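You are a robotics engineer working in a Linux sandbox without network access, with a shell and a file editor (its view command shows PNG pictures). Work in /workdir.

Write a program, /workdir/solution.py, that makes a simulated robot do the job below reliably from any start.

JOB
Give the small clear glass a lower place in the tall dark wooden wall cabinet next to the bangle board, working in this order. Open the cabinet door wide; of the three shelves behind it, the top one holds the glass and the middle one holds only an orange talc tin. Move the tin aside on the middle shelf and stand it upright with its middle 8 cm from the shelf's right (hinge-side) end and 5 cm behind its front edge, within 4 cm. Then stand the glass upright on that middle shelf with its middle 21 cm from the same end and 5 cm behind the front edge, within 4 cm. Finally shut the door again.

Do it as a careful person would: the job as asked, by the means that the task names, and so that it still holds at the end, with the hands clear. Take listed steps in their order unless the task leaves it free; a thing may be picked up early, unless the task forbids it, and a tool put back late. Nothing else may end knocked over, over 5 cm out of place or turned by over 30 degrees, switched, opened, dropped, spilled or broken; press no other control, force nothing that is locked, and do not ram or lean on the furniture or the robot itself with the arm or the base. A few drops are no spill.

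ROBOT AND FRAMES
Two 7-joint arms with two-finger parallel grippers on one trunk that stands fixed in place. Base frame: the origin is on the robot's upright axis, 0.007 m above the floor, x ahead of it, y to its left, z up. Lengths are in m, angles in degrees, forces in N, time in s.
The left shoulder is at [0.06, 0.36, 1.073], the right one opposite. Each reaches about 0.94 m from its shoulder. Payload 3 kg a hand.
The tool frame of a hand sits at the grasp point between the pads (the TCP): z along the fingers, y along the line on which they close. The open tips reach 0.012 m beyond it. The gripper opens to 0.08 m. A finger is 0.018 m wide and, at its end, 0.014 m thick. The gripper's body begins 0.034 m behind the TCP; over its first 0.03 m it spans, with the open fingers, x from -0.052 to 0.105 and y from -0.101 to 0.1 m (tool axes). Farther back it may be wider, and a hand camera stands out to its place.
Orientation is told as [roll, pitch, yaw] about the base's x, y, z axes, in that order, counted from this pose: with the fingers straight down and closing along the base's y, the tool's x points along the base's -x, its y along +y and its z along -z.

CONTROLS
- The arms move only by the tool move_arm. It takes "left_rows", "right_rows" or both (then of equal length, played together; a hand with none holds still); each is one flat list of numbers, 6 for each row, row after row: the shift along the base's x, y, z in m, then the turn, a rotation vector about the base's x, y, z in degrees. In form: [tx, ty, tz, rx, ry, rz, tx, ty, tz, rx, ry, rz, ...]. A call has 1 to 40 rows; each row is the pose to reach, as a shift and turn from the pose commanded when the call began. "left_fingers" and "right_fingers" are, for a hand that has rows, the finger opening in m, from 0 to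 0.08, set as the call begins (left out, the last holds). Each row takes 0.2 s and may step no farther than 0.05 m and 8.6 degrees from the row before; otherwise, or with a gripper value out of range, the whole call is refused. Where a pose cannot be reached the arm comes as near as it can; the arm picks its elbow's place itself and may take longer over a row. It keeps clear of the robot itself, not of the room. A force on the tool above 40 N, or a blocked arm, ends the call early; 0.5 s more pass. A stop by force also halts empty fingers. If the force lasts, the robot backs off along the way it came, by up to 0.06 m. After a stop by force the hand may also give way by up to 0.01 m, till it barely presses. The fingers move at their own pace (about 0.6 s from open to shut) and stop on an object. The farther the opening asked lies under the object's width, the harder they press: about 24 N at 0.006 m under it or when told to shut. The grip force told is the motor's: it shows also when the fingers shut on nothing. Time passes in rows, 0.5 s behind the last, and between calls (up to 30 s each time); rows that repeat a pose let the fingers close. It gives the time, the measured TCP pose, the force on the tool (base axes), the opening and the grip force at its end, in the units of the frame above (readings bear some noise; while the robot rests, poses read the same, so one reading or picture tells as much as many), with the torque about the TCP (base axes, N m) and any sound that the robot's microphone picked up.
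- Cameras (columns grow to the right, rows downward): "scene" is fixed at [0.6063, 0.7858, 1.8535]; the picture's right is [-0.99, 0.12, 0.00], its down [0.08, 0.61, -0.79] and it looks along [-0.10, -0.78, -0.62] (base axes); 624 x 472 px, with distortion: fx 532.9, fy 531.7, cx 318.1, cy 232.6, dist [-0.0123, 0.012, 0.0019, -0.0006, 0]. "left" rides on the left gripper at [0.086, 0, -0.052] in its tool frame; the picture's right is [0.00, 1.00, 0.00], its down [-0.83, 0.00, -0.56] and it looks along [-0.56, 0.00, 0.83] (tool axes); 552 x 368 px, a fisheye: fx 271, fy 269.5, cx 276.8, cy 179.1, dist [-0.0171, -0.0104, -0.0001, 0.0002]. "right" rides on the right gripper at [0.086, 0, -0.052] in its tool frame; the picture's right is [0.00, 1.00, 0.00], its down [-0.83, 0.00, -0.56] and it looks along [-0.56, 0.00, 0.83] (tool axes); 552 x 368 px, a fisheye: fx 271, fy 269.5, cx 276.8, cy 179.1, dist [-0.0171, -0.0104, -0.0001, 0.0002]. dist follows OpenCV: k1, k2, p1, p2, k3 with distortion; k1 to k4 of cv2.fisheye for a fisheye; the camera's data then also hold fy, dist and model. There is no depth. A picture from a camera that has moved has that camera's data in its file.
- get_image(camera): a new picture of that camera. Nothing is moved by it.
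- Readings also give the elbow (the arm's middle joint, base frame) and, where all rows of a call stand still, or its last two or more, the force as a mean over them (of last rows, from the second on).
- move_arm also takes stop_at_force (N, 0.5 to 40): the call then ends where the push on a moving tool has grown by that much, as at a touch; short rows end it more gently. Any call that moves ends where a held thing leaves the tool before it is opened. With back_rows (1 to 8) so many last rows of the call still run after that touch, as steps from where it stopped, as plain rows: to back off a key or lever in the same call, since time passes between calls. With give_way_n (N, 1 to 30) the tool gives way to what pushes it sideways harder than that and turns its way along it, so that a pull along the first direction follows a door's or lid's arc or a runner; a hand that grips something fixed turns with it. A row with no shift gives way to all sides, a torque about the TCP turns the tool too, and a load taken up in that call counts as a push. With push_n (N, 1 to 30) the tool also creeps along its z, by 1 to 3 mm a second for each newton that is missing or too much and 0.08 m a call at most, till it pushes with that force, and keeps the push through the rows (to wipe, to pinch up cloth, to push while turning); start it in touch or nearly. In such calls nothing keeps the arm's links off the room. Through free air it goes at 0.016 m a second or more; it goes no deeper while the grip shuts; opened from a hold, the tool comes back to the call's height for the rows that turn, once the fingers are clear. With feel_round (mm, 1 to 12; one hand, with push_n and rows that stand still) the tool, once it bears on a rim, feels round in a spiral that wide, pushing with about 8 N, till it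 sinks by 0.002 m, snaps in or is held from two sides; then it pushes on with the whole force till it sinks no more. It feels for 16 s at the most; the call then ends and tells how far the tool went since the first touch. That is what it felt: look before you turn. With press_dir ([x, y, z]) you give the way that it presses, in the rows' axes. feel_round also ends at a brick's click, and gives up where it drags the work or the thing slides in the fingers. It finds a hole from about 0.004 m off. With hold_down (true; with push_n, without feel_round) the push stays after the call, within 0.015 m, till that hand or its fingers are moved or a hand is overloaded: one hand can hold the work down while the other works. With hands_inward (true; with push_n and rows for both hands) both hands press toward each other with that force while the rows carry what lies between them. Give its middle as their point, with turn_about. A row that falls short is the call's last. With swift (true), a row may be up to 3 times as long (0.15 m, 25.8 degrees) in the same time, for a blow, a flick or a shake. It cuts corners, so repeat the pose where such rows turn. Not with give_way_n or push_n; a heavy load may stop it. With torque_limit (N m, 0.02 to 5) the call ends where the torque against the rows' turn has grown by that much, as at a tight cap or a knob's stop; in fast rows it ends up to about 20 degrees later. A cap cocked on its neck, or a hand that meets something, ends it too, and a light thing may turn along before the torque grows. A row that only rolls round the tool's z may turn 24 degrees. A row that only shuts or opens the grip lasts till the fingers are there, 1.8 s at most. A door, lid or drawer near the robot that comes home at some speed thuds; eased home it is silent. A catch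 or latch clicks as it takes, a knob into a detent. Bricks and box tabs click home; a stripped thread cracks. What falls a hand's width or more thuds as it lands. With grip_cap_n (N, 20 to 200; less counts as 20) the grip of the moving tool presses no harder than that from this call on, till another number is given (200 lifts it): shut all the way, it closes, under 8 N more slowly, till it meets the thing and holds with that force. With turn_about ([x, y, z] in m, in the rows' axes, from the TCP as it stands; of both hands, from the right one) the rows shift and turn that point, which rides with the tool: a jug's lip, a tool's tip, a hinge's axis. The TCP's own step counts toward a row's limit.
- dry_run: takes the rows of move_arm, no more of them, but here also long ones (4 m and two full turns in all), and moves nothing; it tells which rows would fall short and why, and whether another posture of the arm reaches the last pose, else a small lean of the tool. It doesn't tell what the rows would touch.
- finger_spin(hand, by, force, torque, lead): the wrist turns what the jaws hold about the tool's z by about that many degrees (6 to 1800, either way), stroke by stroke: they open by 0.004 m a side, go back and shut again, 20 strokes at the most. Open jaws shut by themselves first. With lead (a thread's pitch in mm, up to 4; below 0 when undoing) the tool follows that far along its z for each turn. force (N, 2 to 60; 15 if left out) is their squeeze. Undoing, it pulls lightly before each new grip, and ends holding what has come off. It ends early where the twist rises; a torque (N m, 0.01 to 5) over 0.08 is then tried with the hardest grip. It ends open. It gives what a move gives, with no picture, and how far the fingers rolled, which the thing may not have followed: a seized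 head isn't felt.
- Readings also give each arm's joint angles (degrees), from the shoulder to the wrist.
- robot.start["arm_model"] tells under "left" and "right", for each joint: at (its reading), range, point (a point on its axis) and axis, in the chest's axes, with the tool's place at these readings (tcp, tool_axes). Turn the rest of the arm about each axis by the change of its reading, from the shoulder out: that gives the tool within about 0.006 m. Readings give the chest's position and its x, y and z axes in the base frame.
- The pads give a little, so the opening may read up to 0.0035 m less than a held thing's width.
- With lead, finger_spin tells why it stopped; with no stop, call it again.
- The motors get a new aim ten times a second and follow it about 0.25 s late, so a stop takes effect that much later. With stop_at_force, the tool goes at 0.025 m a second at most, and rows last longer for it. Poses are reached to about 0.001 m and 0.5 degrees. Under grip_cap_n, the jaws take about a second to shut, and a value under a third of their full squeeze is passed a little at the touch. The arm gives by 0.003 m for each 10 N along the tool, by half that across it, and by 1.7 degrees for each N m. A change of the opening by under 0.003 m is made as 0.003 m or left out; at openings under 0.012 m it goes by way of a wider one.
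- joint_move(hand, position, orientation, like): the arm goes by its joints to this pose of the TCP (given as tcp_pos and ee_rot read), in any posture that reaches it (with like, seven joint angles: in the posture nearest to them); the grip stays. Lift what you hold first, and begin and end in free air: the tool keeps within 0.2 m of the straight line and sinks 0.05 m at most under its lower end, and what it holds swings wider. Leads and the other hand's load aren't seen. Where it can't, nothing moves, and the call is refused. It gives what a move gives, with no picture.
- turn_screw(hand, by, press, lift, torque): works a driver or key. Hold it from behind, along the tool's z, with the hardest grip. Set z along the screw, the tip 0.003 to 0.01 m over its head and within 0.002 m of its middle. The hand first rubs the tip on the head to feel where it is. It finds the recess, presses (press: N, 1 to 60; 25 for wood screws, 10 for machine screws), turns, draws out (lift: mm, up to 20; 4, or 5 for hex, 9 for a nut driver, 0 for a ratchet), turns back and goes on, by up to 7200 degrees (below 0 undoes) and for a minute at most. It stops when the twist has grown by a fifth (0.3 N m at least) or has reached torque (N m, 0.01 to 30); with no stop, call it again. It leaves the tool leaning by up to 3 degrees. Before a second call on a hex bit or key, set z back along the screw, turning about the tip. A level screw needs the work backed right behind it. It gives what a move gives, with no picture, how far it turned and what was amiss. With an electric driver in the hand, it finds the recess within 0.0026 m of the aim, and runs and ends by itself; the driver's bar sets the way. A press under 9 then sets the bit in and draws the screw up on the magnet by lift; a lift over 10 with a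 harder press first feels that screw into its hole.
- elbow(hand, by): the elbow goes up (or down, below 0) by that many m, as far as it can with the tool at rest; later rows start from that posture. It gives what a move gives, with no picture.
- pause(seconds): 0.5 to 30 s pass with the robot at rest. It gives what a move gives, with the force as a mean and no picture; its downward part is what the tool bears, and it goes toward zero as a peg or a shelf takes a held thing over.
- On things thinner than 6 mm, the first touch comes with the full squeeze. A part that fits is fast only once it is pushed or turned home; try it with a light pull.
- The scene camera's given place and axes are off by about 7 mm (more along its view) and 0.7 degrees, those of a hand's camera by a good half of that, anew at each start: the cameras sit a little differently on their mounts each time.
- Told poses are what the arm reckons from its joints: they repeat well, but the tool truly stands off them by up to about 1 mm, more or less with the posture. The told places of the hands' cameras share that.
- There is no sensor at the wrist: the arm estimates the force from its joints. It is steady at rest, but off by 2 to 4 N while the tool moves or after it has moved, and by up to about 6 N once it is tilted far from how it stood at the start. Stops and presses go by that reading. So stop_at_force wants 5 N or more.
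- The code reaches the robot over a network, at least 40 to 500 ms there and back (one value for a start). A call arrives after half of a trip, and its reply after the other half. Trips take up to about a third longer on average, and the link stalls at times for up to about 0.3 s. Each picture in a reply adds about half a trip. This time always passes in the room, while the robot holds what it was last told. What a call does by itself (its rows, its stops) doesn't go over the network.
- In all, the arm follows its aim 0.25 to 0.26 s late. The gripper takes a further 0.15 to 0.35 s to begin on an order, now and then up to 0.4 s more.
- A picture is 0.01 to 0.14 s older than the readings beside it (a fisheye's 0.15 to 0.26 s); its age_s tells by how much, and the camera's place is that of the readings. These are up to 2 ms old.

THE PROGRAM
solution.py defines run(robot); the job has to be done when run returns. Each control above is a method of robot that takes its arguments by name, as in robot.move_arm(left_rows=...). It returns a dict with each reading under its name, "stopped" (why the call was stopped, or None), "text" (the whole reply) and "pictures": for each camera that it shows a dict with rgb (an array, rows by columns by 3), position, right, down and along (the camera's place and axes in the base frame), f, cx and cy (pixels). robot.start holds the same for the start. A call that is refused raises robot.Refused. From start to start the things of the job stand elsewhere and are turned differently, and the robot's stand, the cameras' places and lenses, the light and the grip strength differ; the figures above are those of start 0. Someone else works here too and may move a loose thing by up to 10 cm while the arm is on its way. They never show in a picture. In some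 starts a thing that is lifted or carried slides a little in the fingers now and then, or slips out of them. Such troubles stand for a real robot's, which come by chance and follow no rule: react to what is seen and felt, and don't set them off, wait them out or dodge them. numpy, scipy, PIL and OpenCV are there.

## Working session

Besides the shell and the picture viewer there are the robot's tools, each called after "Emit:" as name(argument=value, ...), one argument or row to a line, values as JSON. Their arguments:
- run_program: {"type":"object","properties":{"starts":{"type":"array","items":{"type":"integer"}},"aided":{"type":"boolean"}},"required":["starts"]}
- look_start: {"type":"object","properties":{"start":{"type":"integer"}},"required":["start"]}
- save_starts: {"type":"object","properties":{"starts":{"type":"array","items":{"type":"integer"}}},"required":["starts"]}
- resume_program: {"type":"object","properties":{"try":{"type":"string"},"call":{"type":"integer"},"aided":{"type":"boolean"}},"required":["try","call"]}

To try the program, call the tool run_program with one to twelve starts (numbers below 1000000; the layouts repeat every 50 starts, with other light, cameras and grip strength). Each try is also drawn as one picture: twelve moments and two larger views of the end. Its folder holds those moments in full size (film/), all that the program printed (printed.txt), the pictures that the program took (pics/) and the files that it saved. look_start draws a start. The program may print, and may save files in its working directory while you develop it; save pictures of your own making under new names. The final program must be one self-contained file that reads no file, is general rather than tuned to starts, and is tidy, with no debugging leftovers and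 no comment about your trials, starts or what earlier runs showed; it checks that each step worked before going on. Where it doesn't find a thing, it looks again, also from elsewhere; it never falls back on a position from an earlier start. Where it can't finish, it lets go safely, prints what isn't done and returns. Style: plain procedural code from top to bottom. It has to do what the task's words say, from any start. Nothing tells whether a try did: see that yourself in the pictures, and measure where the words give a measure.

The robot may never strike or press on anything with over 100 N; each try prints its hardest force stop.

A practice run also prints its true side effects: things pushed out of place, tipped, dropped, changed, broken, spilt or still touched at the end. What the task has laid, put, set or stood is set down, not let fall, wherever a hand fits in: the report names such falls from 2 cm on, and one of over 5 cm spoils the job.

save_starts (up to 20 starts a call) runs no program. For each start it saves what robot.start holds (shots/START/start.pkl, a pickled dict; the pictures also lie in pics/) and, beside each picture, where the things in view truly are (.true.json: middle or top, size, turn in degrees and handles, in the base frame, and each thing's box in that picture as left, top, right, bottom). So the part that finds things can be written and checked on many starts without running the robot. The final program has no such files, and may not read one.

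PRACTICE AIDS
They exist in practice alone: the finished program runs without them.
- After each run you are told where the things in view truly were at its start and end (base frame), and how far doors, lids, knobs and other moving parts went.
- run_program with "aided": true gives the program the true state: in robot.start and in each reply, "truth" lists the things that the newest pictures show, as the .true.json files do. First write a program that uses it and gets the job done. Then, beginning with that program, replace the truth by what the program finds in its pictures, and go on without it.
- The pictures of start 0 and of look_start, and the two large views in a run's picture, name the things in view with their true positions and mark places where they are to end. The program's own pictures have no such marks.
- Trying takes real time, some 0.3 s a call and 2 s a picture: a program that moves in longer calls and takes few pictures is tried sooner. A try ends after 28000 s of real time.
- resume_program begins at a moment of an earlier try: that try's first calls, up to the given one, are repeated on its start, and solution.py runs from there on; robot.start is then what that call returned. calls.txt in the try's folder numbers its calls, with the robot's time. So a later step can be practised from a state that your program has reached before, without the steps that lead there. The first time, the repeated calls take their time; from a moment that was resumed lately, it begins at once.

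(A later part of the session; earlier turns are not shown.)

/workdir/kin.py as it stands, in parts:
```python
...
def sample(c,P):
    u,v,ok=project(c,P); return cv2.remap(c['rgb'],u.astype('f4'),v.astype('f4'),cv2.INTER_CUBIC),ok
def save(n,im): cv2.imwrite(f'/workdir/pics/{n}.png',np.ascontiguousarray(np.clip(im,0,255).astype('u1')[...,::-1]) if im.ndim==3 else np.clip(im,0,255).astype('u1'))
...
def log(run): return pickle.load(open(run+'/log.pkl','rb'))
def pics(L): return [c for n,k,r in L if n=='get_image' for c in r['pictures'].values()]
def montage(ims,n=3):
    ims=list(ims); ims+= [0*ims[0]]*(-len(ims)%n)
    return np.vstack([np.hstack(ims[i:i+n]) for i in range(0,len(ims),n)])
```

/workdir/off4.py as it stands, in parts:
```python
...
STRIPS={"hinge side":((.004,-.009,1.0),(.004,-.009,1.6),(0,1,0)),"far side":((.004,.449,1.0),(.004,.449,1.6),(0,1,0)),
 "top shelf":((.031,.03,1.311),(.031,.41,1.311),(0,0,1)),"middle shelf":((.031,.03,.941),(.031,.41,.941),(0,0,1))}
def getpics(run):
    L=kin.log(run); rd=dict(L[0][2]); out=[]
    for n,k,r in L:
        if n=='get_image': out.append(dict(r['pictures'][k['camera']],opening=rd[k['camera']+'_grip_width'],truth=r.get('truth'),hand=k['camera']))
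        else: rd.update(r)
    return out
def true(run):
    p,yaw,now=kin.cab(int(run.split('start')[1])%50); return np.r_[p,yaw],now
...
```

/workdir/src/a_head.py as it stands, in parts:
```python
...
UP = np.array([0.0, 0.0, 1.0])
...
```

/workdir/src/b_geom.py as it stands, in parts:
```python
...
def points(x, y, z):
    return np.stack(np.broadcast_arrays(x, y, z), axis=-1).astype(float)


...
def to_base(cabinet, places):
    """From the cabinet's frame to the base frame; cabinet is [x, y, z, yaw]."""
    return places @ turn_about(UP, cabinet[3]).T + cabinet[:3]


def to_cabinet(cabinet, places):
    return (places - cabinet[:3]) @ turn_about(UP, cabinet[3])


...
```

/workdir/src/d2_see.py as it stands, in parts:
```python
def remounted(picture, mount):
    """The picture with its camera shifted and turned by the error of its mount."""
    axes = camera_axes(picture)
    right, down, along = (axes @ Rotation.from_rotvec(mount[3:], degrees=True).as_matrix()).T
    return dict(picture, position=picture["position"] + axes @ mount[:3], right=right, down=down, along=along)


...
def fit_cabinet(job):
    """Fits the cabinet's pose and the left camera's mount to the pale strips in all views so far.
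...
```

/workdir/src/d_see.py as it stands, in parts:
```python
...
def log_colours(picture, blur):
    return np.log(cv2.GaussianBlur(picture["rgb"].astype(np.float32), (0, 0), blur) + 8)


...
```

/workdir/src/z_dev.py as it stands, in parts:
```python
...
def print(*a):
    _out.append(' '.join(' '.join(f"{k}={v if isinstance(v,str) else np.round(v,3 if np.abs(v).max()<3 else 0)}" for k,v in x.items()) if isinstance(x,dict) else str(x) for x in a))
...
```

```bash
cd /workdir && cat src/e_move.py src/f_aided.py src/z_dev.py; cat kin.py off1.py off4.py
```

```text
# ---------------------------------------------------------------- moving

def pose_of(job, hand):
    turn = Rotation.from_euler("xyz", job["readings"][hand + "_ee_rot"], degrees=True).as_matrix()
    return np.array(job["readings"][hand + "_tcp_pos"]), turn @ FINGERS_DOWN


def follow(job, hand, places, axes, fingers=None, **options):
    """Leads the tool through the poses; gives why it was stopped, or None."""
    if fingers is not None:
        options[hand + "_fingers"] = fingers
    for first in range(0, len(places), 40):
        part, (place, turn) = slice(first, first + 40), job["aims"][hand]
        rows = np.hstack([places[part] - place, Rotation.from_matrix(axes[part] @ turn.T).as_rotvec(degrees=True)])
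        reply = job["robot"].move_arm(**{hand + "_rows": rows.ravel().tolist()}, **options)
        job["readings"].update(reply)
        if reply["stopped"] or "out of reach" in reply["text"]:
            job["aims"][hand] = pose_of(job, hand)
            return reply["stopped"] or "out of reach"
        job["aims"][hand] = places[part][-1], axes[part][-1]
    return None


def eased(count):
    """Shares of a way for rows that start and end softly; none is longer than 1 / count."""
    return 0.5 - 0.5 * np.cos(np.linspace(0, np.pi, int(count * np.pi / 2) + 2)[1:])


def move_to(job, hand, place, axes, step=0.025, **options):
    """Moves the tool in a straight line; gives why it was stopped, or None."""
    start, turn = job["aims"][hand]
    twist = Rotation.from_matrix(axes @ turn.T).as_rotvec()
    share = eased(max(np.linalg.norm(place - start), 0.25 * np.linalg.norm(twist)) / step)[:, None]
    return follow(job, hand, start + share * (place - start),
                  Rotation.from_rotvec(share * twist).as_matrix() @ turn, **options)


def set_fingers(job, hand, opening, **options):
    """Sets the fingers with the tool at rest; gives the opening that they reach."""
    place, axes = job["aims"][hand]
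    follow(job, hand, np.array([place] * 4), np.array([axes] * 4), fingers=opening, **options)
    return job["readings"][hand + "_grip_width"]


def travel(job, hand, goal):
    """Takes the arm through free air to a posture, in hops so short that it keeps to the way found."""
    hop = 40
    for _ in range(4):
        last, reply = posture_of(job, hand), {"stopped": None}
        if np.abs(goal - last).max() < 0.5:
            return
        hops = []
        for corner in joint_way(job, hand, goal):
            hops += list(np.linspace(last, corner, int(np.abs(corner - last).max() / hop) + 2)[1:])
            last = corner
        try:
            for posture, place, axes in zip(hops, *forward(job["arms"][hand], np.array(hops))[:2]):
                angles = Rotation.from_matrix(axes @ FINGERS_DOWN).as_euler("xyz", degrees=True)
                reply = job["robot"].joint_move(hand=hand, position=place.tolist(),
                                                orientation=angles.tolist(), like=posture.tolist())
                job["readings"].update(reply)
                job["aims"][hand] = pose_of(job, hand) if reply["stopped"] else (place, axes)
                if reply["stopped"]:
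                    raise Unfinished(f"the {hand} arm was stopped on its way: {reply['stopped']}")
            return
        except job["robot"].Refused:
            hop /= 2
    raise Unfinished(f"the {hand} arm refuses its way")


def photo(job, hand):
    """A picture from the hand's camera, taken once the arm has come to rest."""
    job["readings"].update(job["robot"].pause(seconds=0.5))
    picture = job["robot"].get_image(camera=hand)["pictures"][hand]
    return dict(picture, opening=job["readings"][hand + "_grip_width"])


def look(job, eye, target, roll, leeway=0.08):
    """A picture by the left hand from about eye toward target, both in the cabinet's frame."""
    for room in (leeway, 2 * leeway, 3 * leeway):
        plan = plan_view(job, "left", eye, target, roll, room)
        if plan["slack"] > 0.9:
            travel(job, "left", plan["posture"])
            return photo(job, "left")
    raise Unfinished("the left hand finds no place to look from")


def true_thing(job, name):
    return [t for t in job["robot"].truth if t["name"] == name and (name.endswith("door") or 0.93 < t["centre"][2] < 1.6)]

def true_foot(job, thing):
    t = true_thing(job, {"tin": "talc tin", "glass": "blending glass"}[thing["name"]])[0]
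    for k, c in enumerate(true_thing(job, "body spray can")):
        f = to_cabinet(job["cabinet"], np.array(c["centre"])) - 0.085 * UP
        job["standing"]["can%d" % round(f[1] * 10)] = (f, 0.024, 0.17)
    return to_cabinet(job["cabinet"], np.array(t["centre"])) - thing["height"] / 2 * UP

def swing_door(job, target):
    for _ in range(4):
        grip = plan_swing(job, target); hand = grip["hand"]
        if grip["slack"] < 0.3: raise Unfinished("no swing")
        if np.abs(posture_of(job, OTHER[hand]) - PARKED).max() > 8: travel(job, OTHER[hand], PARKED)
        set_fingers(job, hand, HANDLE_OPENING)
        travel(job, hand, grip["posture"])
        print("replay", play(job, hand, posture_of(job, hand)[None], HANDLE_OPENING, *(p[None] for p in swing_path(job["cabinet"], grip))))
        photo(job, hand)
        places, axes = handle_poses(job["cabinet"], grip, np.array([job["door"]]))
        move_to(job, hand, places[0], axes[0], stop_at_force=8)
        set_fingers(job, hand, 0.0)
        end = max(grip["to"], 2)
        while abs(job["door"] - end) > 0.01:
            nxt = job["door"] + np.clip(end - job["door"], -20, 20)
            stop = follow(job, hand, *handle_poses(job["cabinet"], grip, job["door"] + (nxt - job["door"]) * eased(abs(nxt - job["door"]) / 2.5)))
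            job["door"] = nxt
            if stop: raise Unfinished(stop)
        if grip["to"] < 2:
            follow(job, hand, *handle_poses(job["cabinet"], grip, np.arange(1.8, -1.2, -0.2)), stop_at_force=12)
            job["door"] = 0
        set_fingers(job, hand, HANDLE_OPENING)
        place, axes = job["aims"][hand]
        move_to(job, hand, place - HANDLE_STAND_OFF * axes[:, 2], axes)
        photo(job, hand)
        if hand == "right": travel(job, hand, PARKED)
        if abs(job["door"] - target) < 2: return

def move_thing(job, thing):
    cabinet = job["cabinet"]
    for _ in range(3):
        foot = true_foot(job, thing)
        job["standing"].pop(thing["name"], None)
        way = plan_carry(job, thing, foot); print("!carry", foot, way, job["standing"].items())
        job["standing"][thing["name"]] = (foot, thing["radius"], thing["height"])
        if way["slack"] <= 0: raise Unfinished("no carry")
        travel(job, "left", way["posture"])
        photo(job, "left")
        if np.linalg.norm(true_foot(job, thing) - foot) < 0.004: break
        print("!moved", true_foot(job, thing) - foot)
    job["standing"].pop(thing["name"], None)
    print("replay", play(job, "left", posture_of(job, "left")[None], FULL_OPENING, *(p[None] for p in carry_path(cabinet, thing, foot, way))))
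    P = {k: hold_pose(cabinet, thing, way["pitch"], *v) for k, v in carry_stations(thing, foot, way).items()}
    move_to(job, "left", (P["before"][0] + P["at"][0]) / 2, P["at"][1]); photo(job, "left")
    move_to(job, "left", *P["at"], stop_at_force=8); photo(job, "left")
    set_fingers(job, "left", 0.0, grip_cap_n=30)
    move_to(job, "left", *P["lifted"], step=0.006); photo(job, "left")
    for k in ("out", "down", "over"):
        if k in P:
            stop = move_to(job, "left", *P[k])
            if stop: print("!stop", k, stop); photo(job, "left")
    photo(job, "left")
    move_to(job, "left", P["put"][0] - 0.005 * UP, P["put"][1], step=0.002, stop_at_force=5)
    set_fingers(job, "left", FULL_OPENING)
    move_to(job, "left", *P["away"]); photo(job, "left")
    job["standing"][thing["name"]] = (thing["goal"], thing["radius"], thing["height"])
    print("!placed", true_foot(job, thing) - thing["goal"])

def run(robot):
    job = {"robot": robot, "readings": dict(robot.start), "cabinet": None, "door": 30.0, "standing": {},
           "arms": {hand: arm_model(robot.start, hand) for hand in OTHER}, "random": np.random.default_rng(0)}
    job["aims"] = {hand: pose_of(job, hand) for hand in OTHER}
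    D = true_thing(job, "dark cabinet door")[0]
    p = np.array(D['pivot']); h = np.array(D['handles'][0])
    true = np.r_[p, np.degrees(np.arctan2(-(h-p)[0], (h-p)[1])) - D['now'] - 4.6]
    for hand, side in (("left", 1), ("right", -1)):
        place, axes = job["aims"][hand]
        if place[0] > 0.35:
            move_to(job, hand, place + [-0.02, 0.03 * side, 0], axes)
            move_to(job, hand, np.array([0.3, place[1] + 0.03 * side, 1.42]), axes, step=0.04)
    job["cabinet"], fit = rough_cabinet([photo(job, hand) for hand in OTHER], job["random"])
    print("!rough", job["cabinet"] - true, fit)
    job["cabinet"] = true
    travel(job, "right", PARKED)
    look(job, [-0.5, 0.1, 1.42], [0, 0.25, 1.25], 180)
    look(job, [-0.5, 0.42, 1.45], [0, 0.4, 1.3], 240)
    look(job, [-0.42, 0.72, 1.45], [0, 0.4, 1.35], 110)
    job["door"] = D["now"]
    swing_door(job, widest_angle(true))
    look(job, [-0.35, 0.18, 1.5], [0.08, 0.22, 1.2], 60)
    set_fingers(job, "left", FULL_OPENING)
    look(job, [-0.16, 0.15, 1.53], [0.08, 0.2, 1.37], 0, 0.04)
    true_foot(job, GLASS)
    look(job, [-0.16, 0.33, 1.53], [0.08, 0.2, 1.37], 0, 0.04)
    job["standing"]["glass"] = (true_foot(job, GLASS), 0.028, 0.06)
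    look(job, [-0.16, 0.17, 1.25], [0.08, 0.22, 0.98], 0, 0.04)
    try: move_thing(job, TIN)
    except Unfinished as e: print("!", e)
    look(job, [-0.16, 0.2, 1.53], [0.08, 0.18, 1.35], 0, 0.04)
    try: move_thing(job, GLASS)
    except Unfinished as e: print("!", e)
    swing_door(job, 0.0)
    set_fingers(job, "left", FULL_OPENING)
    look(job, [-0.35, 0.5, 1.4], [0, 0.3, 1.25], 180)
    look(job, [-0.35, 0.25, 1.4], [0, 0.3, 1.25], 180)


# DEV wrapper
import pickle, time, traceback
np.set_printoptions(suppress=True, linewidth=200, precision=4, legacy="1.25")
_run, _print, _out = run, print, []
def print(*a):
    _out.append(' '.join(' '.join(f"{k}={v if isinstance(v,str) else np.round(v,3 if np.abs(v).max()<3 else 0)}" for k,v in x.items()) if isinstance(x,dict) else str(x) for x in a))
class Spy:
    def __init__(s, robot):
        s.r = robot; s.start = robot.start; s.Refused = robot.Refused; s.log = [('start', {}, robot.start)]; s.truth = robot.start.get('truth')
    def __getattr__(s, name):
        def f(**k):
            try: r = getattr(s.r, name)(**k)
            except s.r.Refused as e:
                print('   REFUSED', name, e); raise
            s.log.append((name, k, r)); s.truth = r.get('truth')
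            h = k.get('hand') or ('right' if 'right_rows' in k else 'left')
            if name in ('move_arm', 'joint_move'):
                extra = [l for l in r['text'].split('\n') if not l.startswith(('left_', 'right_', 'time', 'chest', 'head', 'left joints', 'right joints'))]
                door = [t['now'] for t in r.get('truth', []) if t['name'] == 'dark cabinet door']
                print('  ', len(s.log) - 1, name[:4], h[0], r['time'], r[h+'_tcp_pos'], np.round(r[h+'_joint angles']).astype(int), 'F', r[h+'_force'], 'w', r[h+'_grip_width'], r[h+'_grip_force'], door, [e[:130] for e in extra] or '')
            if name == 'get_image': print('  ', len(s.log) - 1, 'picture', sum(n == 'get_image' for n, _, _ in s.log) - 1, [(t['name'][-5:], t['centre'], t['tilt']) for t in r.get('truth', []) if t['name'] in ('talc tin', 'blending glass')])
            return r
        return f
def run(robot):
    spy = Spy(robot); t = time.process_time()
    try: _run(spy)
    except Exception: print('!CRASH', traceback.format_exc())
    pickle.dump(spy.log, open('log.pkl', 'wb')); open('dev.txt', 'w').write('\n'.join(_out) + '\n')
    _print('\n'.join(l for l in _out if l.startswith(('!', 'Not done')))); _print('cpu', round(time.process_time() - t))
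import numpy as np, pickle
from scipy.spatial.transform import Rotation as Rot
np.set_printoptions(suppress=True,linewidth=200,precision=3)
def load(s): return pickle.load(open(f'/workdir/shots/{s}/start.pkl','rb'))
def rodr(a,t):
    K=np.array([[0,-a[2],a[1]],[a[2],0,-a[0]],[-a[1],a[0],0]]); return np.eye(3)+np.sin(t)*K+(1-np.cos(t))*K@K
def fk(m,q):
    R=np.eye(3); t=np.array([0,0,1.073]); P=[];A=[]
    for i in range(7):
        p=np.array(m['point'][i]); a=np.array(m['axis'][i]); a=a/np.linalg.norm(a)
        P.append(R@p+t); A.append(R@a)
        Ri=rodr(a,np.radians(q[i]-m['at'][i]))
        t=t+R@(p-Ri@p); R=R@Ri
    return R@np.array(m['tcp'])+t, R@np.array(m['tool_axes']).T, np.array(P), np.array(A)
def ik(m,p,R,q,n=60):
    q=np.array(q,float); lo,hi=np.array(m['range']).T
    for _ in range(n):
        pc,Rc,P,A=fk(m,q)
        e=np.r_[p-pc,0.3*Rot.from_matrix(R@Rc.T).as_rotvec()]
        if np.linalg.norm(e)<3e-4: return q,True
        J=np.vstack([np.cross(A,pc-P).T,0.3*A.T])
        dq=J.T@np.linalg.solve(J@J.T+1e-4*np.eye(6),e)
        dq*=min(1,0.4/np.abs(dq).max())
        q=np.clip(q+np.degrees(dq),lo,hi)
    return q,False
def tool(yaw,pitch,up=True):
    y,p=np.radians([yaw,pitch]); z=np.array([np.cos(y)*np.cos(p),np.sin(y)*np.cos(p),-np.sin(p)])
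    Y=np.array([-np.sin(y),np.cos(y),0])*(-1 if up else 1)
    return np.c_[np.cross(Y,z),Y,z]
if __name__=='__main__':
    d=load(0); e=load(12)
    for h in ['left','right']:
        m=d['arm_model'][h]; q=e[h+'_joint angles']; print(q); print(fk(m,q)[:2],e[h+'_tcp_pos'])
        print(fk(m,[0,0,0,0,0,180,0]))
import json
def Rz(a): return rodr(np.array([0,0,1.]),np.radians(a))
def cab(s):
    D=[x for c in ['left','right','scene'] for x in json.load(open(f'/workdir/shots/{s}/pics/000_{c}.true.json'))['things'] if x['name']=='dark cabinet door'][0]
    p=np.array(D['pivot']); h=np.array(D['handles'][0])
    return p,np.degrees(np.arctan2(-(h-p)[0],(h-p)[1]))-D['now']-4.6,D['now']
def margin(m,q):
    lo,hi=np.array(m['range']).T; return np.minimum(q-lo,hi-q).min()
import cv2
def project(c,P):
    d=np.asarray(P)-c['position']; x=d@c['right']; y=d@c['down']; z=d@c['along']; k=c['dist']
    if c['model']=='fisheye':
        r=np.hypot(x,y)+1e-9; t=np.arctan2(r,z); t2=t*t; td=t*(1+t2*(k[0]+t2*(k[1]+t2*(k[2]+t2*k[3]))))
        u,v=td*x/r,td*y/r; ok=t<1.0
    else:
        ok=z>0.05; z=np.maximum(z,0.05); x=x/z;y=y/z; r2=x*x+y*y; g=1+r2*(k[0]+r2*(k[1]+r2*k[4])); ok&=r2<1.5
        u=x*g+2*k[2]*x*y+k[3]*(r2+2*x*x); v=y*g+k[2]*(r2+2*y*y)+2*k[3]*x*y
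    u=c['f']*u+c['cx']; v=c['fy']*v+c['cy']; H,W=c['rgb'].shape[:2]
    return u,v,ok&(u>0)&(u<W-1)&(v>0)&(v<H-1)
def sample(c,P):
    u,v,ok=project(c,P); return cv2.remap(c['rgb'],u.astype('f4'),v.astype('f4'),cv2.INTER_CUBIC),ok
def save(n,im): cv2.imwrite(f'/workdir/pics/{n}.png',np.ascontiguousarray(np.clip(im,0,255).astype('u1')[...,::-1]) if im.ndim==3 else np.clip(im,0,255).astype('u1'))
def ticks(im,A,B,step=0.1):
    im=np.ascontiguousarray(np.clip(np.nan_to_num(im),0,255).astype('u1'))
    for t in np.arange(-3,3,step):
        if A.min()<t<A.max():
            i=int(np.abs(A-t).argmin()); cv2.line(im,(i,0),(i,12),(0,255,0)); im[::12,i]=(0,255,0); cv2.putText(im,'%.2f'%t,(i+2,22),0,.35,(0,255,0))
        if B.min()<t<B.max():
            i=int(np.abs(B-t).argmin()); cv2.line(im,(0,i),(12,i),(0,255,0)); im[i,::12]=(0,255,0); cv2.putText(im,'%.2f'%t,(12,i-2),0,.35,(0,255,0))
    return im
def log(run): return pickle.load(open(run+'/log.pkl','rb'))
def pics(L): return [c for n,k,r in L if n=='get_image' for c in r['pictures'].values()]
def montage(ims,n=3):
    ims=list(ims); ims+= [0*ims[0]]*(-len(ims)%n)
    return np.vstack([np.hstack(ims[i:i+n]) for i in range(0,len(ims),n)])
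import sys,time
from kin import load,cab
exec(''.join(open('src/'+f).read() for f in ['a_head.py','b_geom.py','c_plan.py']).replace('print("swing", plans[-1])','print("  swing",fmt(plans[-1]))'))
np.set_printoptions(suppress=True,linewidth=200,precision=3)
def fmt(p): return ' '.join(f"{k}={v if isinstance(v,str) else np.round(v,2 if np.abs(v).max()<3 else 0)}" for k,v in p.items() if k!='merit')
def mk(s):
    d=load(s); p,yaw,now=cab(s); r=dict(d)
    for h in OTHER: r[h+'_joint angles']=PARKED
    r['left_joint angles']=[18.1, -42.3, 6.9, 124.9, -15.5, 56.3, 28.3]
    return dict(readings=r,arms={h:arm_model(d,h) for h in OTHER},cabinet=np.r_[p,yaw],door=now,standing={},random=np.random.default_rng(0))
if __name__=='__main__':
  for s in map(int,sys.argv[1:]):
    job=mk(s); t=time.time(); tg=widest_angle(job['cabinet']); print('START',s,job['cabinet'],tg)
    for k in range(3):
        g=plan_swing(job,tg); job['door']=g['to']
        if abs(job['door']-tg)<.1: break
    job['door']=tg
    print('  tin',fmt(plan_carry(job,TIN,np.array([.09,.22,.95]))))
    job['standing']['c1']=(np.array([.056,.246,1.32]),.024,.17);job['standing']['c2']=(np.array([.056,.32,1.32]),.024,.17)
    job['standing']['tin']=(TIN['goal'],.0215,.125)
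    print('  glass',fmt(plan_carry(job,GLASS,np.array([.073,.138,1.32]))),round(time.time()-t))
import sys,time,glob
import kin
exec(''.join(open('src/'+f).read() for f in ['a_head.py','b_geom.py','d_see.py','d2_see.py']))
np.set_printoptions(suppress=True,linewidth=200,precision=2)
STRIP_WIDTH=.018; STRENGTH=.5; PRIOR=1.5
STRIPS={"hinge side":((.004,-.009,1.0),(.004,-.009,1.6),(0,1,0)),"far side":((.004,.449,1.0),(.004,.449,1.6),(0,1,0)),
 "top shelf":((.031,.03,1.311),(.031,.41,1.311),(0,0,1)),"middle shelf":((.031,.03,.941),(.031,.41,.941),(0,0,1))}
def getpics(run):
    L=kin.log(run); rd=dict(L[0][2]); out=[]
    for n,k,r in L:
        if n=='get_image': out.append(dict(r['pictures'][k['camera']],opening=rd[k['camera']+'_grip_width'],truth=r.get('truth'),hand=k['camera']))
        else: rd.update(r)
    return out
def true(run):
    p,yaw,now=kin.cab(int(run.split('start')[1])%50); return np.r_[p,yaw],now
if __name__=='__main__':
  for run in ['runs/009_start0']+sorted(glob.glob('runs/010_*')):
    C=getpics(run); T,now=true(run); o=run.startswith('runs/009')
    job=dict(cabinet=T+[-.02,-.02,-T[2],1.5],mount=np.zeros(6),views=[(c,['hinge side','far side']) for c in C[2:5]])
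    t=time.time(); print(run,fit_cabinet(job),(job['cabinet']-T)*[1e3,1e3,1e3,1],job['mount']*np.repeat([1e3,1],3))
    if len(sys.argv)>1: print(*job['dbg'],sep='\n')
    A=np.arange(-1,40,.25); a,f=door_angle(job,C[2:5],A); print('  door',a,now,f,job['dbg'][np.abs(A-a)>3].max(),'handle',1e3*(to_base(job['cabinet'],turn_about(UP,a)@HANDLE)-to_base(T,turn_about(UP,now)@HANDLE)),round(time.time()-t,1))
    if len(C)<10: continue
    job['views']+=[(c,['far side','top shelf','middle shelf']) for c in C[7+o:11+o]]
    print('  open',fit_cabinet(job),(job['cabinet']-T)*[1e3,1e3,1e3,1],job['mount']*np.repeat([1e3,1],3))
    if len(sys.argv)>1: print(*job['dbg'],sep='\n')
    A=np.arange(70,105,.25); a,f=door_angle(job,C[7+o:11+o],A); print('  door',a,f,job['dbg'][np.abs(A-a)>3].max())
```

```bash
cd /workdir && cat > v1.py <<'E'
import kin,sys,numpy as np
run=sys.argv[1]; idx=[int(a) for a in sys.argv[2].split(',')]
C=kin.pics(kin.log(run)); print(len(C))
import cv2
ims=[]
for i in idx:
    if i>=len(C): continue
    im=np.ascontiguousarray(C[i]['rgb']).copy(); cv2.putText(im,str(i),(5,20),0,.7,(0,255,0),2); ims.append(im)
kin.save(sys.argv[3] if len(sys.argv)>3 else 'm',kin.montage(ims,3))
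E
python v1.py runs/010_start3 2,3,4,5,6,7,8,9,10 m1; python v1.py runs/010_start3 11,12,13,14,15,16,18,19,20,21,22,23 m2
```

```text
28
28
```

View /workdir/pics/m1.png

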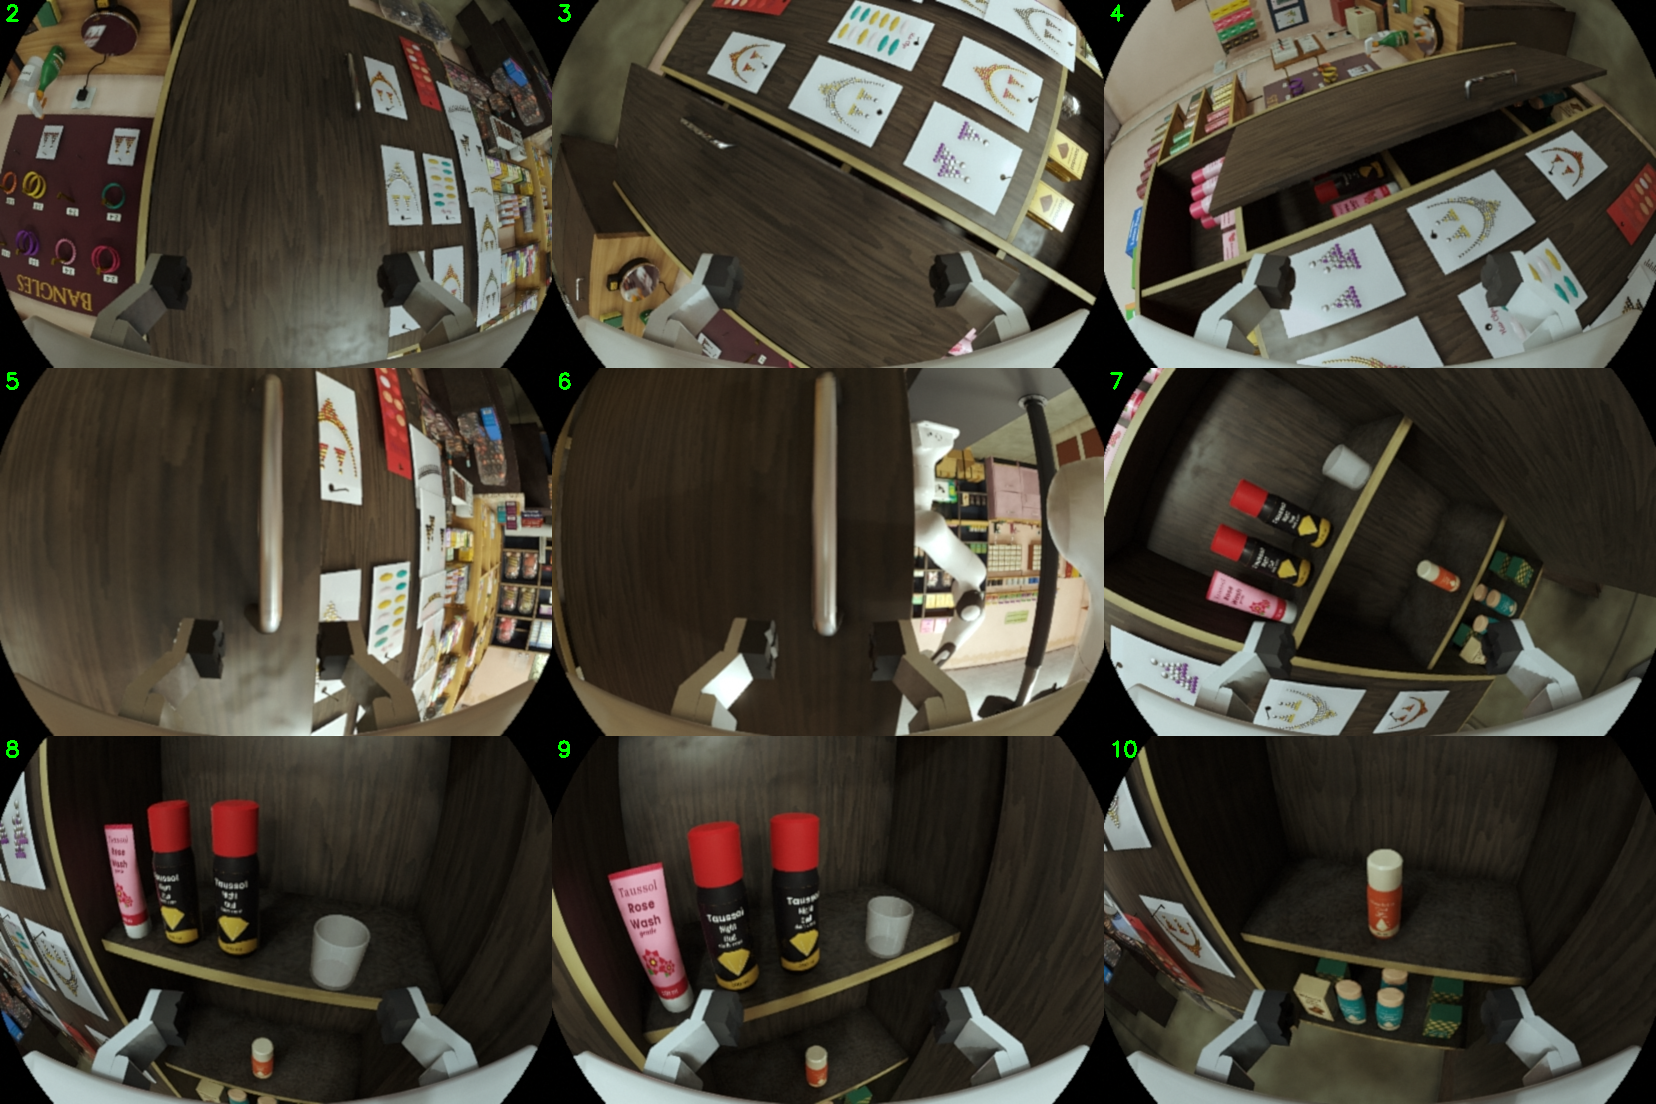

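View /workdir/pics/m2.png

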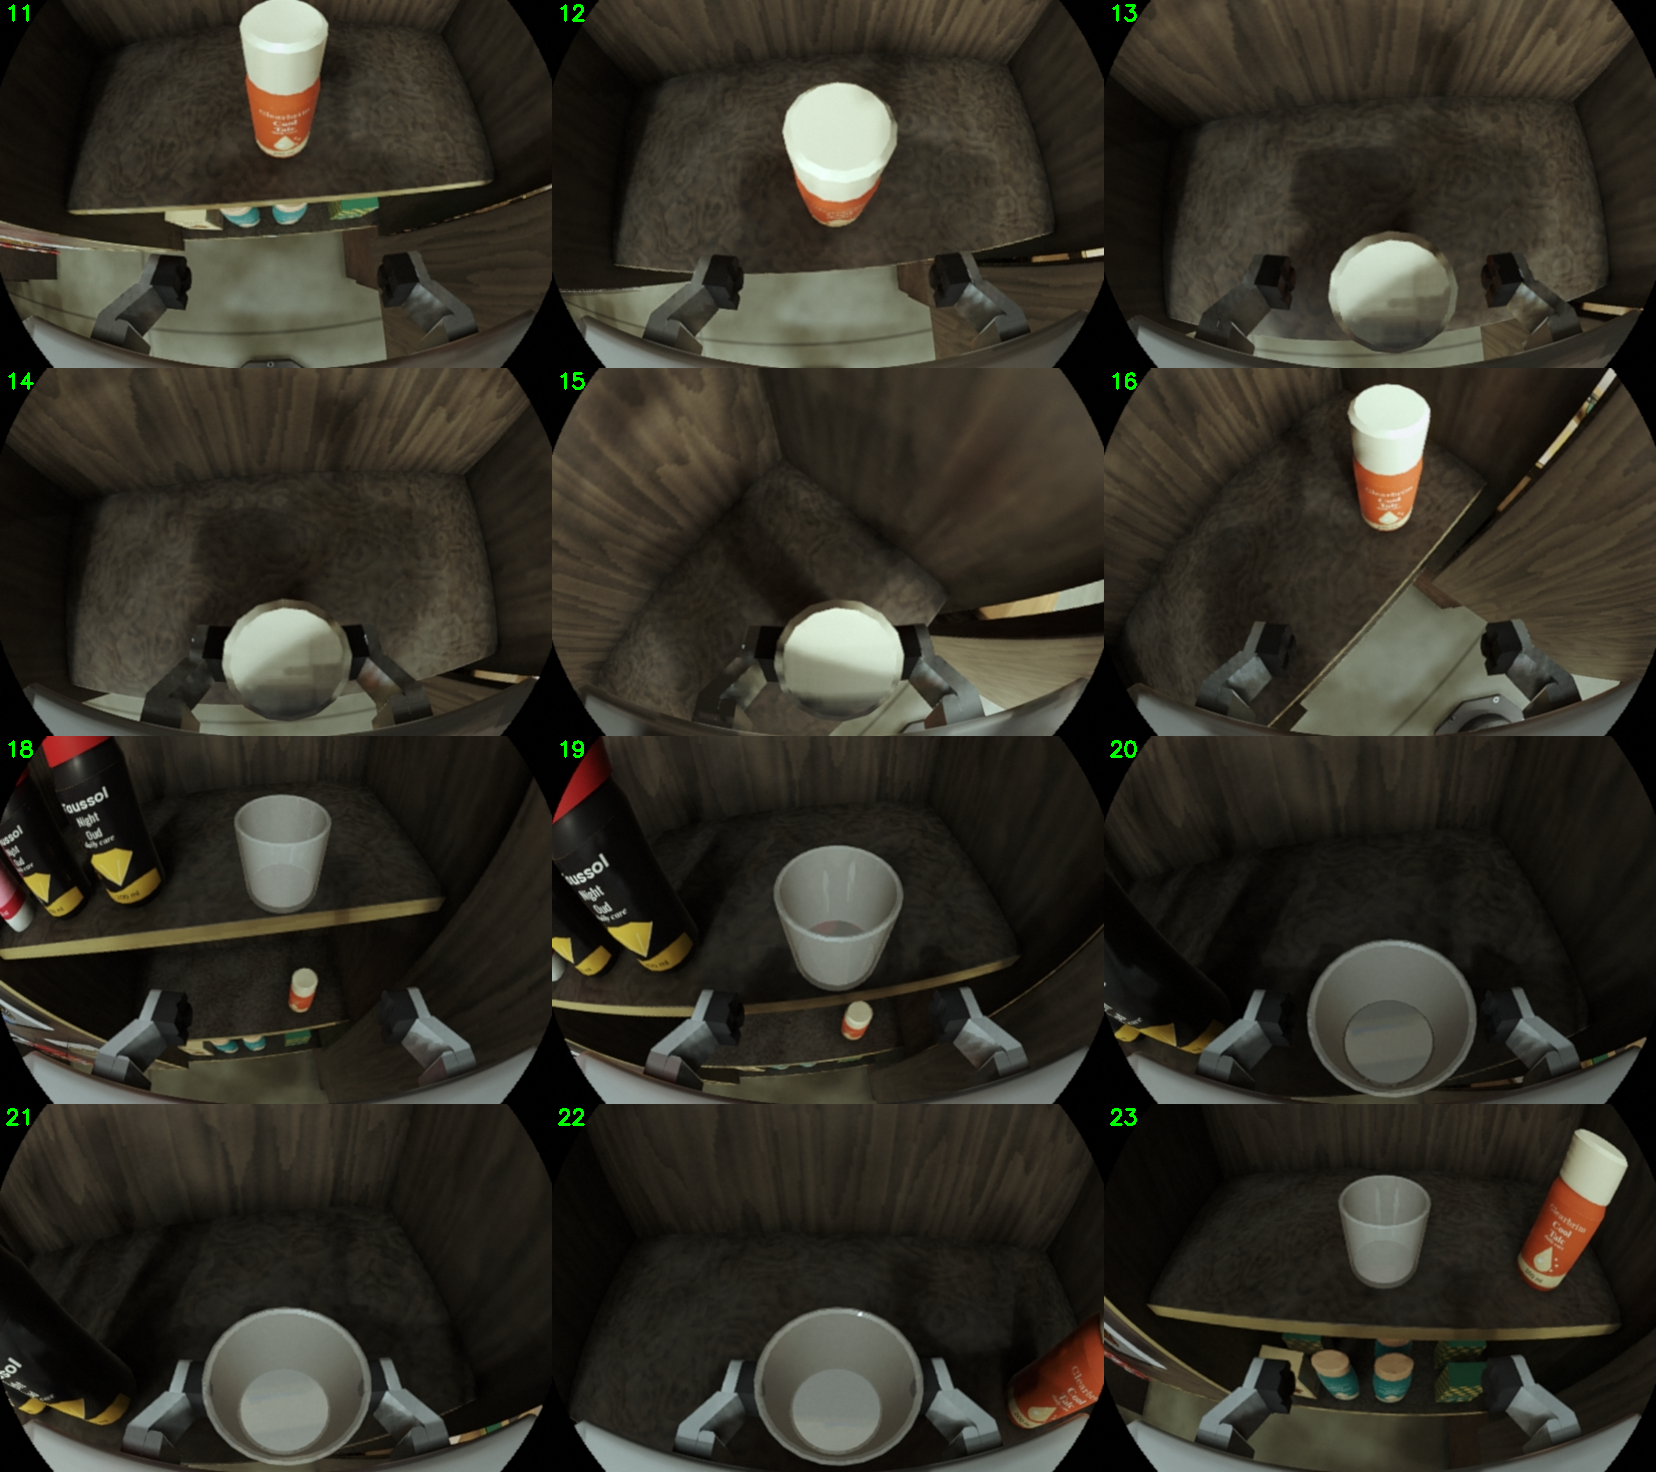

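```bash
cd /workdir && cat jm.py off3.py; cat > off5.py <<'E'
import sys,time,glob
import kin
from off4 import *
import off4
off4.STRIPS.update({"hinge side":((.004,-.0115,1.0),(.004,-.0115,1.6),(0,1,0)),"far side":((.003,.450,1.0),(.003,.450,1.6),(0,1,0)),
 "top shelf":((.028,.03,1.3095),(.028,.41,1.3095),(0,0,1)),"middle shelf":((.028,.03,.9395),(.028,.41,.9395),(0,0,1))})
T_=dict(name='talc tin',radii=(.0215,.0205),span=(0,.125),tone=(1,0,0),height=.125)
G_=dict(name='blending glass',radii=(.023,.028),span=(0,.06),tone=(0,0,1),height=.06)
C_=dict(name='body spray can',radii=(.023,.023),span=(.125,.17),tone=(1,-1,0),height=.17)
def outline(thing, feet, eye, grow):
    x, y, z = np.moveaxis(eye - feet, -1, 0)[..., None]
    facing = np.arctan2(y, x)
    (r0,r1),(z0,z1)=thing["radii"],thing["span"]
    tangent = np.arccos(np.clip((r0+(r1-r0)*(z-z0)/(z1-z0)) / np.hypot(x, y), 0, 1))
    run = np.linspace(-1, 1, 10); ones=np.ones(10)
    top = np.where(z > z1, np.pi + (np.pi - tangent) * run, tangent * run)
    angle = facing + np.concatenate([tangent * ones, -tangent * ones, tangent * run, top], axis=-1)
    share = np.r_[0.5 + 0.45 * run, 0.5 + 0.45 * run, 0 * ones, ones]
    radius = r0 + share * (r1 - r0) + grow
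    return feet[..., None, :] + points(radius * np.cos(angle), radius * np.sin(angle), z0-grow + share * (z1 - z0+2*grow))
def find(job, picture, thing, z, avoid=()):
    picture = remounted(picture, job["mount"])
    image = log_colours(picture, 0.7) @ np.float32(thing["tone"])
    eye = to_cabinet(job["cabinet"], picture["position"])
    feet = points(np.arange(0.03, 0.21, 0.003)[:, None], np.arange(0.02, 0.42, 0.003), z).reshape(-1, 3)
    for a in avoid: feet=feet[np.linalg.norm(feet-a,axis=1)>.045]
    for grow in (0.004, 0.002):
        (inner, _), (outer, seen) = (sample(picture, image, to_base(job["cabinet"], outline(thing, feet, eye, g))) for g in (-grow, grow))
        score = (np.clip((inner - outer) / 0.5, -1, 1) * seen).mean(axis=1)
        best = feet[score > score.max() - 0.02].mean(axis=0)
        if grow==.004: fit=score.max(); second=score[np.linalg.norm(feet-best,axis=1)>.04].max(); vis=seen[score.argmax()].mean()
        feet = best + points(np.arange(-0.005, 0.0051, 0.0005)[:, None], np.arange(-0.005, 0.0051, 0.0005), 0).reshape(-1, 3)
    return best, fit, score.max(), second, vis
if __name__=='__main__':
  for run in ['runs/009_start0','runs/010_start3','runs/010_start4']:
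    C=getpics(run); T,now=true(run); o=run.startswith('runs/009')
    job=dict(cabinet=T+[-.02,-.02,-T[2],1.5],mount=np.zeros(6),views=[(c,['hinge side','far side']) for c in C[2:5]])
    job['views']+=[(c,['far side','top shelf','middle shelf']) for c in C[7+o:11+o]]
    print(run,fit_cabinet(job),(job['cabinet']-T)*[1e3,1e3,1e3,1],job['mount']*np.repeat([1e3,1],3))
    for i,c in list(enumerate(C))[7+o:24+2*o]:
        for th in (T_,G_,C_):
            tr=[np.array(t['centre'])-UP*th['height']/2 for t in c['truth'] if t['name']==th['name'] and .93<t['centre'][2]<1.6]
            if not tr: continue
            z=1.32 if tr[0][2]>1.2 else .95
            if not 0<c['position'][2]-z<.4: continue
            f,*r=find(job,c,th,z); e=min((to_base(job['cabinet'],f)-t for t in tr),key=np.linalg.norm)
            print('  ',i,th['name'],1e3*e,np.array(r))
E
python off5.py
```

```text
import glob
from off1 import *
import kin
D=[]
def nul(arm,q):
    t,R,P,A=forward(arm,q[None]); J=np.vstack([np.cross(A[0],t[0]-P[0]).T,A[0].T]); u,s,v=np.linalg.svd(J); return v[-1],s[-1]
for run in sorted(glob.glob('runs/*/log.pkl')):
  s=int(run.split('start')[1].split('/')[0]); L=kin.log(run[:-8]); arms={h:arm_model(L[0][2],h) for h in OTHER}; prev=dict(L[0][2])
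  for i,(n,k,r) in enumerate(L):
    if n=='joint_move' and 'like' in k:
        h=k['hand']; q=np.array(r[h+'_joint angles']); l=np.array(k['like']); N,sv=nul(arms[h],l)
        D.append(dict(s=s,i=i,h=h,q=q,l=l,q0=np.array(prev[h+'_joint angles']),n=N,sv=sv,d=N@(q-l),n2=nul(arms[h],q)[0],arm=arms[h],k=k))
    prev.update(r)
if __name__=='__main__':
  ok=[d for d in D if abs(d['d'])<9 and d['h']=='left']
  A=np.array([np.r_[d['n'],-d['n']*d['l'],d['n']@(d['q0']-d['l'])] for d in ok]); b=np.array([d['d'] for d in ok])
  x=least_squares(lambda x:A@x-b,np.zeros(15),loss='soft_l1',f_scale=.3).x; print(x,np.median(np.abs(A@x-b)),np.median(np.abs(b)))
  A=np.array([np.r_[d['n'],-d['n']@d['l']] for d in ok]); x=least_squares(lambda x:A@x-b,np.zeros(8),loss='soft_l1',f_scale=.3).x; print(x[:7]/x[7],x[7],np.median(np.abs(A@x-b)))
  rest=x[:7]/x[7]
  T=np.array([[d['s'],d['i'],d['n']@(rest-d['l']),d['d'],d['n2']@(rest-d['q']),100*d['sv']] for d in D]); T[:,2:4]*=np.sign(T[:,2:3])
  print(T[np.argsort(-T[:,2])][:40].round(1).tolist()); print(T[np.abs(T[:,3])>9].round(1).tolist())
from off1 import *
for s in map(int,sys.argv[1:]):
    job=mk(s); tg=widest_angle(job['cabinet']); o=[]
    for hand in OTHER:
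        job['readings'].update({h+'_joint angles':PARKED for h in OTHER})
        ranges = {"from": (tg, tg), "to": (0,0), "flip": (0, 1), "pitch": (-10, 68), "skew0": (-50, 30), "skew1": (-60, 40), "skew2": (-50, 30)}
        g=search(job,hand,HANDLE_OPENING,ranges,lambda g:(swing_path(job['cabinet'],g),0)); o.append('%5.2f p%3d %3d %3d f%d'%(g['slack'],g['pitch'],g['skew0'],g['skew2'],round(g['flip']))+str(g['posture'].round().astype(int)))
    print(s,job['cabinet'][[0,1,3]].round(2),tg,*o)
runs/009_start0 {'hinge side': 2, 'far side': 4, 'top shelf': 3, 'middle shelf': 2} [-1.68 -0.35  0.77 -0.14] [-1.72 -0.95  5.29  0.07  0.11 -0.03]
   8 blending glass [ 3.24 -2.07  0.77] [1.  1.  0.8 1. ]
   8 body spray can [-3.98 36.03  0.77] [1.   0.37 1.   1.  ]
   9 blending glass [-0.29 -1.79  0.77] [1.   1.   0.65 1.  ]
   9 body spray can [-3.25 34.96  0.77] [1.   0.32 1.   1.  ]
   10 blending glass [-0.86 -1.63  0.77] [1.   1.   0.71 1.  ]
   10 body spray can [ -9.72 -33.82   0.77] [1.   0.27 1.   1.  ]
   11 talc tin [-0.37 -0.31  0.27] [1.   1.   0.49 1.  ]
   12 talc tin [-0.31 -0.9   0.27] [1.   1.   0.58 1.  ]
   13 talc tin [ 0.47 -0.63  0.27] [1.   1.   0.39 1.  ]
   14 talc tin [-0.95  0.32  0.27] [1.   1.   0.34 1.  ]
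   15 talc tin [71.02  3.41  0.27] [0.27 0.11 0.27 1.  ]
   16 talc tin [114.37   9.3  -11.73] [0.25 0.06 0.23 1.  ]
   17 talc tin [128.03  -8.74 -10.73] [0.22 0.21 0.19 1.  ]
   18 talc tin [ 0.94 -1.1   0.27] [1.  1.  0.4 1. ]
   19 blending glass [-0.3  -1.37  0.77] [1.   1.   0.73 1.  ]
   19 body spray can [-3.77 34.15  0.77] [1.  0.3 1.  1. ]
   20 blending glass [-0.58 -0.53  0.77] [1.   1.   0.68 1.  ]
   20 body spray can [-44.33   1.     0.77] [0.08 0.03 0.02 0.07]
   21 blending glass [-2.96 -0.54  0.77] [1.   1.   0.57 1.  ]
   21 body spray can [-39.68 -25.3    0.77] [0.15 0.04 0.08 0.15]
   22 blending glass [117.19 155.71   0.77] [0.47 0.23 0.44 1.  ]
   22 body spray can [ -50.89 -124.63    0.77] [0.11 0.03 0.04 0.25]
   23 blending glass [138.42 185.63 -11.23] [0.51 0.4  0.47 0.82]
   23 body spray can [  2.9  -98.46   0.77] [0.04 0.04 0.03 0.35]
   24 talc tin [-16.33 131.66   0.27] [0.22 0.19 0.17 0.88]
   24 blending glass [ 47.51 -72.13 -11.23] [0.3  0.22 0.25 0.62]
   25 talc tin [ 0.98 -2.73  0.27] [0.72 0.73 0.5  0.72]
   25 blending glass [-1.06 -0.1   0.77] [1.   1.   0.56 1.  ]
runs/010_start3 {'hinge side': 2, 'far side': 5, 'top shelf': 3, 'middle shelf': 2} [-0.03 -0.63  0.79  0.19] [-3.74 -0.43 -3.   -0.08 -0.05  0.14]
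   7 blending glass [ 3.96 -0.1   0.79] [1.   1.   0.75 1.  ]
   7 body spray can [-20.97  31.82   0.79] [1.   0.39 1.   1.  ]
   8 blending glass [0.19 0.11 0.79] [1.   1.   0.65 1.  ]
   8 body spray can [  0.64 -36.82   0.79] [1.   0.29 1.   1.  ]
   9 blending glass [ 0.11 -0.1   0.79] [1.   1.   0.79 1.  ]
   9 body spray can [ -3.63 -34.2    0.79] [1.   0.31 1.   1.  ]
   10 talc tin [-0.96  0.04  1.29] [1.  1.  0.5 1. ]
   11 talc tin [-2.    0.13  1.29] [0.86 0.9  0.41 0.9 ]
   12 talc tin [-1.27  0.16  1.29] [1.   1.   0.47 1.  ]
   13 talc tin [0.16 0.61 1.29] [0.88 0.91 0.31 0.9 ]
   14 talc tin [  1.36   3.21 -10.71] [0.85 0.85 0.35 0.85]
   15 talc tin [  1.2   -2.64 -11.71] [0.85 0.82 0.31 0.85]
   16 talc tin [-1.33  0.21  1.29] [1.   1.   0.52 1.  ]
   17 blending glass [-0.19  0.46  0.79] [1.   1.   0.76 1.  ]
   17 body spray can [-10.95  33.67   0.79] [1.   0.28 1.   1.  ]
   18 blending glass [0.16 0.47 0.79] [1.   1.   0.64 1.  ]
   18 body spray can [-33.07 -15.05   0.79] [0.17 0.17 0.12 0.17]
   19 blending glass [-2.01  0.41  0.79] [1.   1.   0.62 1.  ]
   19 body spray can [-25.22 -20.55   0.79] [0.17 0.12 0.08 0.17]
   20 blending glass [ 74.88 143.58   0.79] [0.46 0.37 0.39 0.95]
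   20 body spray can [  -5.97 -107.72    0.79] [0.04 0.01 0.02 0.3 ]
   21 blending glass [ 74.71 143.47 -10.21] [0.48 0.36 0.42 1.  ]
   21 body spray can [   6.63 -105.8     0.79] [0.04 0.02 0.04 0.25]
   22 talc tin [-40.02 126.12   1.29] [0.33 0.25 0.19 0.75]
   22 blending glass [-26.91  -3.88 -10.21] [0.31 0.32 0.27 0.78]
   23 talc tin [ 1.06 -1.81  1.29] [0.77 0.77 0.5  0.78]
   23 blending glass [-1.32  0.57  0.79] [1.   1.   0.67 1.  ]
runs/010_start4 {'hinge side': 2, 'far side': 5, 'top shelf': 3, 'middle shelf': 2} [-0.62 -0.43 -0.02  0.17] [ 0.39 -2.01 -3.18 -0.06  0.28 -0.12]
   7 blending glass [ 1.89 -0.07 -0.02] [1.   1.   0.79 1.  ]
   7 body spray can [-6.84 36.07 -0.02] [1.   0.35 1.   1.  ]
   8 blending glass [-0.65 -0.4  -0.02] [1.   1.   0.65 1.  ]
   8 body spray can [-2.75 36.59 -0.02] [1.   0.26 1.   1.  ]
   9 blending glass [-0.04  0.31 -0.02] [1.   1.   0.66 1.  ]
   9 body spray can [ -7.97 -35.11  -0.02] [1.   0.24 1.   1.  ]
   10 talc tin [-0.4  -0.29  0.48] [1.   1.   0.56 1.  ]
   11 talc tin [-0.82 -1.74  0.48] [1.   0.99 0.46 1.  ]
   12 talc tin [-1.24 -0.7   0.48] [1.   1.   0.32 1.  ]
   13 talc tin [ 0.07 -2.64  0.48] [0.43 0.35 0.29 0.45]
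   14 talc tin [  25.16 -150.68  -11.52] [0.27 0.01 0.27 0.93]
   15 talc tin [117.87 -63.64 -12.52] [0.26 0.21 0.23 1.  ]
   16 talc tin [-1.01 -1.    0.48] [1.   0.98 0.45 1.  ]
   17 blending glass [-0.56 -0.44 -0.02] [1.   1.   0.73 1.  ]
   17 body spray can [-4.31 33.09 -0.02] [1.   0.27 1.   1.  ]
   18 blending glass [-0.89 -0.83 -0.02] [1.   1.   0.66 1.  ]
   18 body spray can [-18.74 -13.78  -0.02] [0.21 0.18 0.14 0.23]
   19 blending glass [-2.32 -0.74 -0.02] [1.   1.   0.62 1.  ]
   19 body spray can [-23.57 -16.91  -0.02] [0.22 0.17 0.16 0.23]
   20 blending glass [ 75.84 122.44  -0.02] [0.53 0.41 0.34 1.  ]
   20 body spray can [  -2.6  -100.07   -0.02] [0.03 0.02 0.03 0.23]
   21 blending glass [ 77.38 124.98 -11.02] [0.51 0.39 0.38 1.  ]
   21 body spray can [-11.16 -18.88  -0.02] [0.1  0.02 0.05 0.12]
   22 talc tin [-15.16 130.96   0.48] [0.23 0.22 0.2  0.35]
   22 blending glass [  44.8  -178.24  -11.02] [0.39 0.35 0.26 0.85]
   23 talc tin [ 1.78 -5.07  0.48] [0.85 0.83 0.59 0.85]
   23 blending glass [-2.2  -0.45 -0.02] [1.   1.   0.64 1.  ]
```

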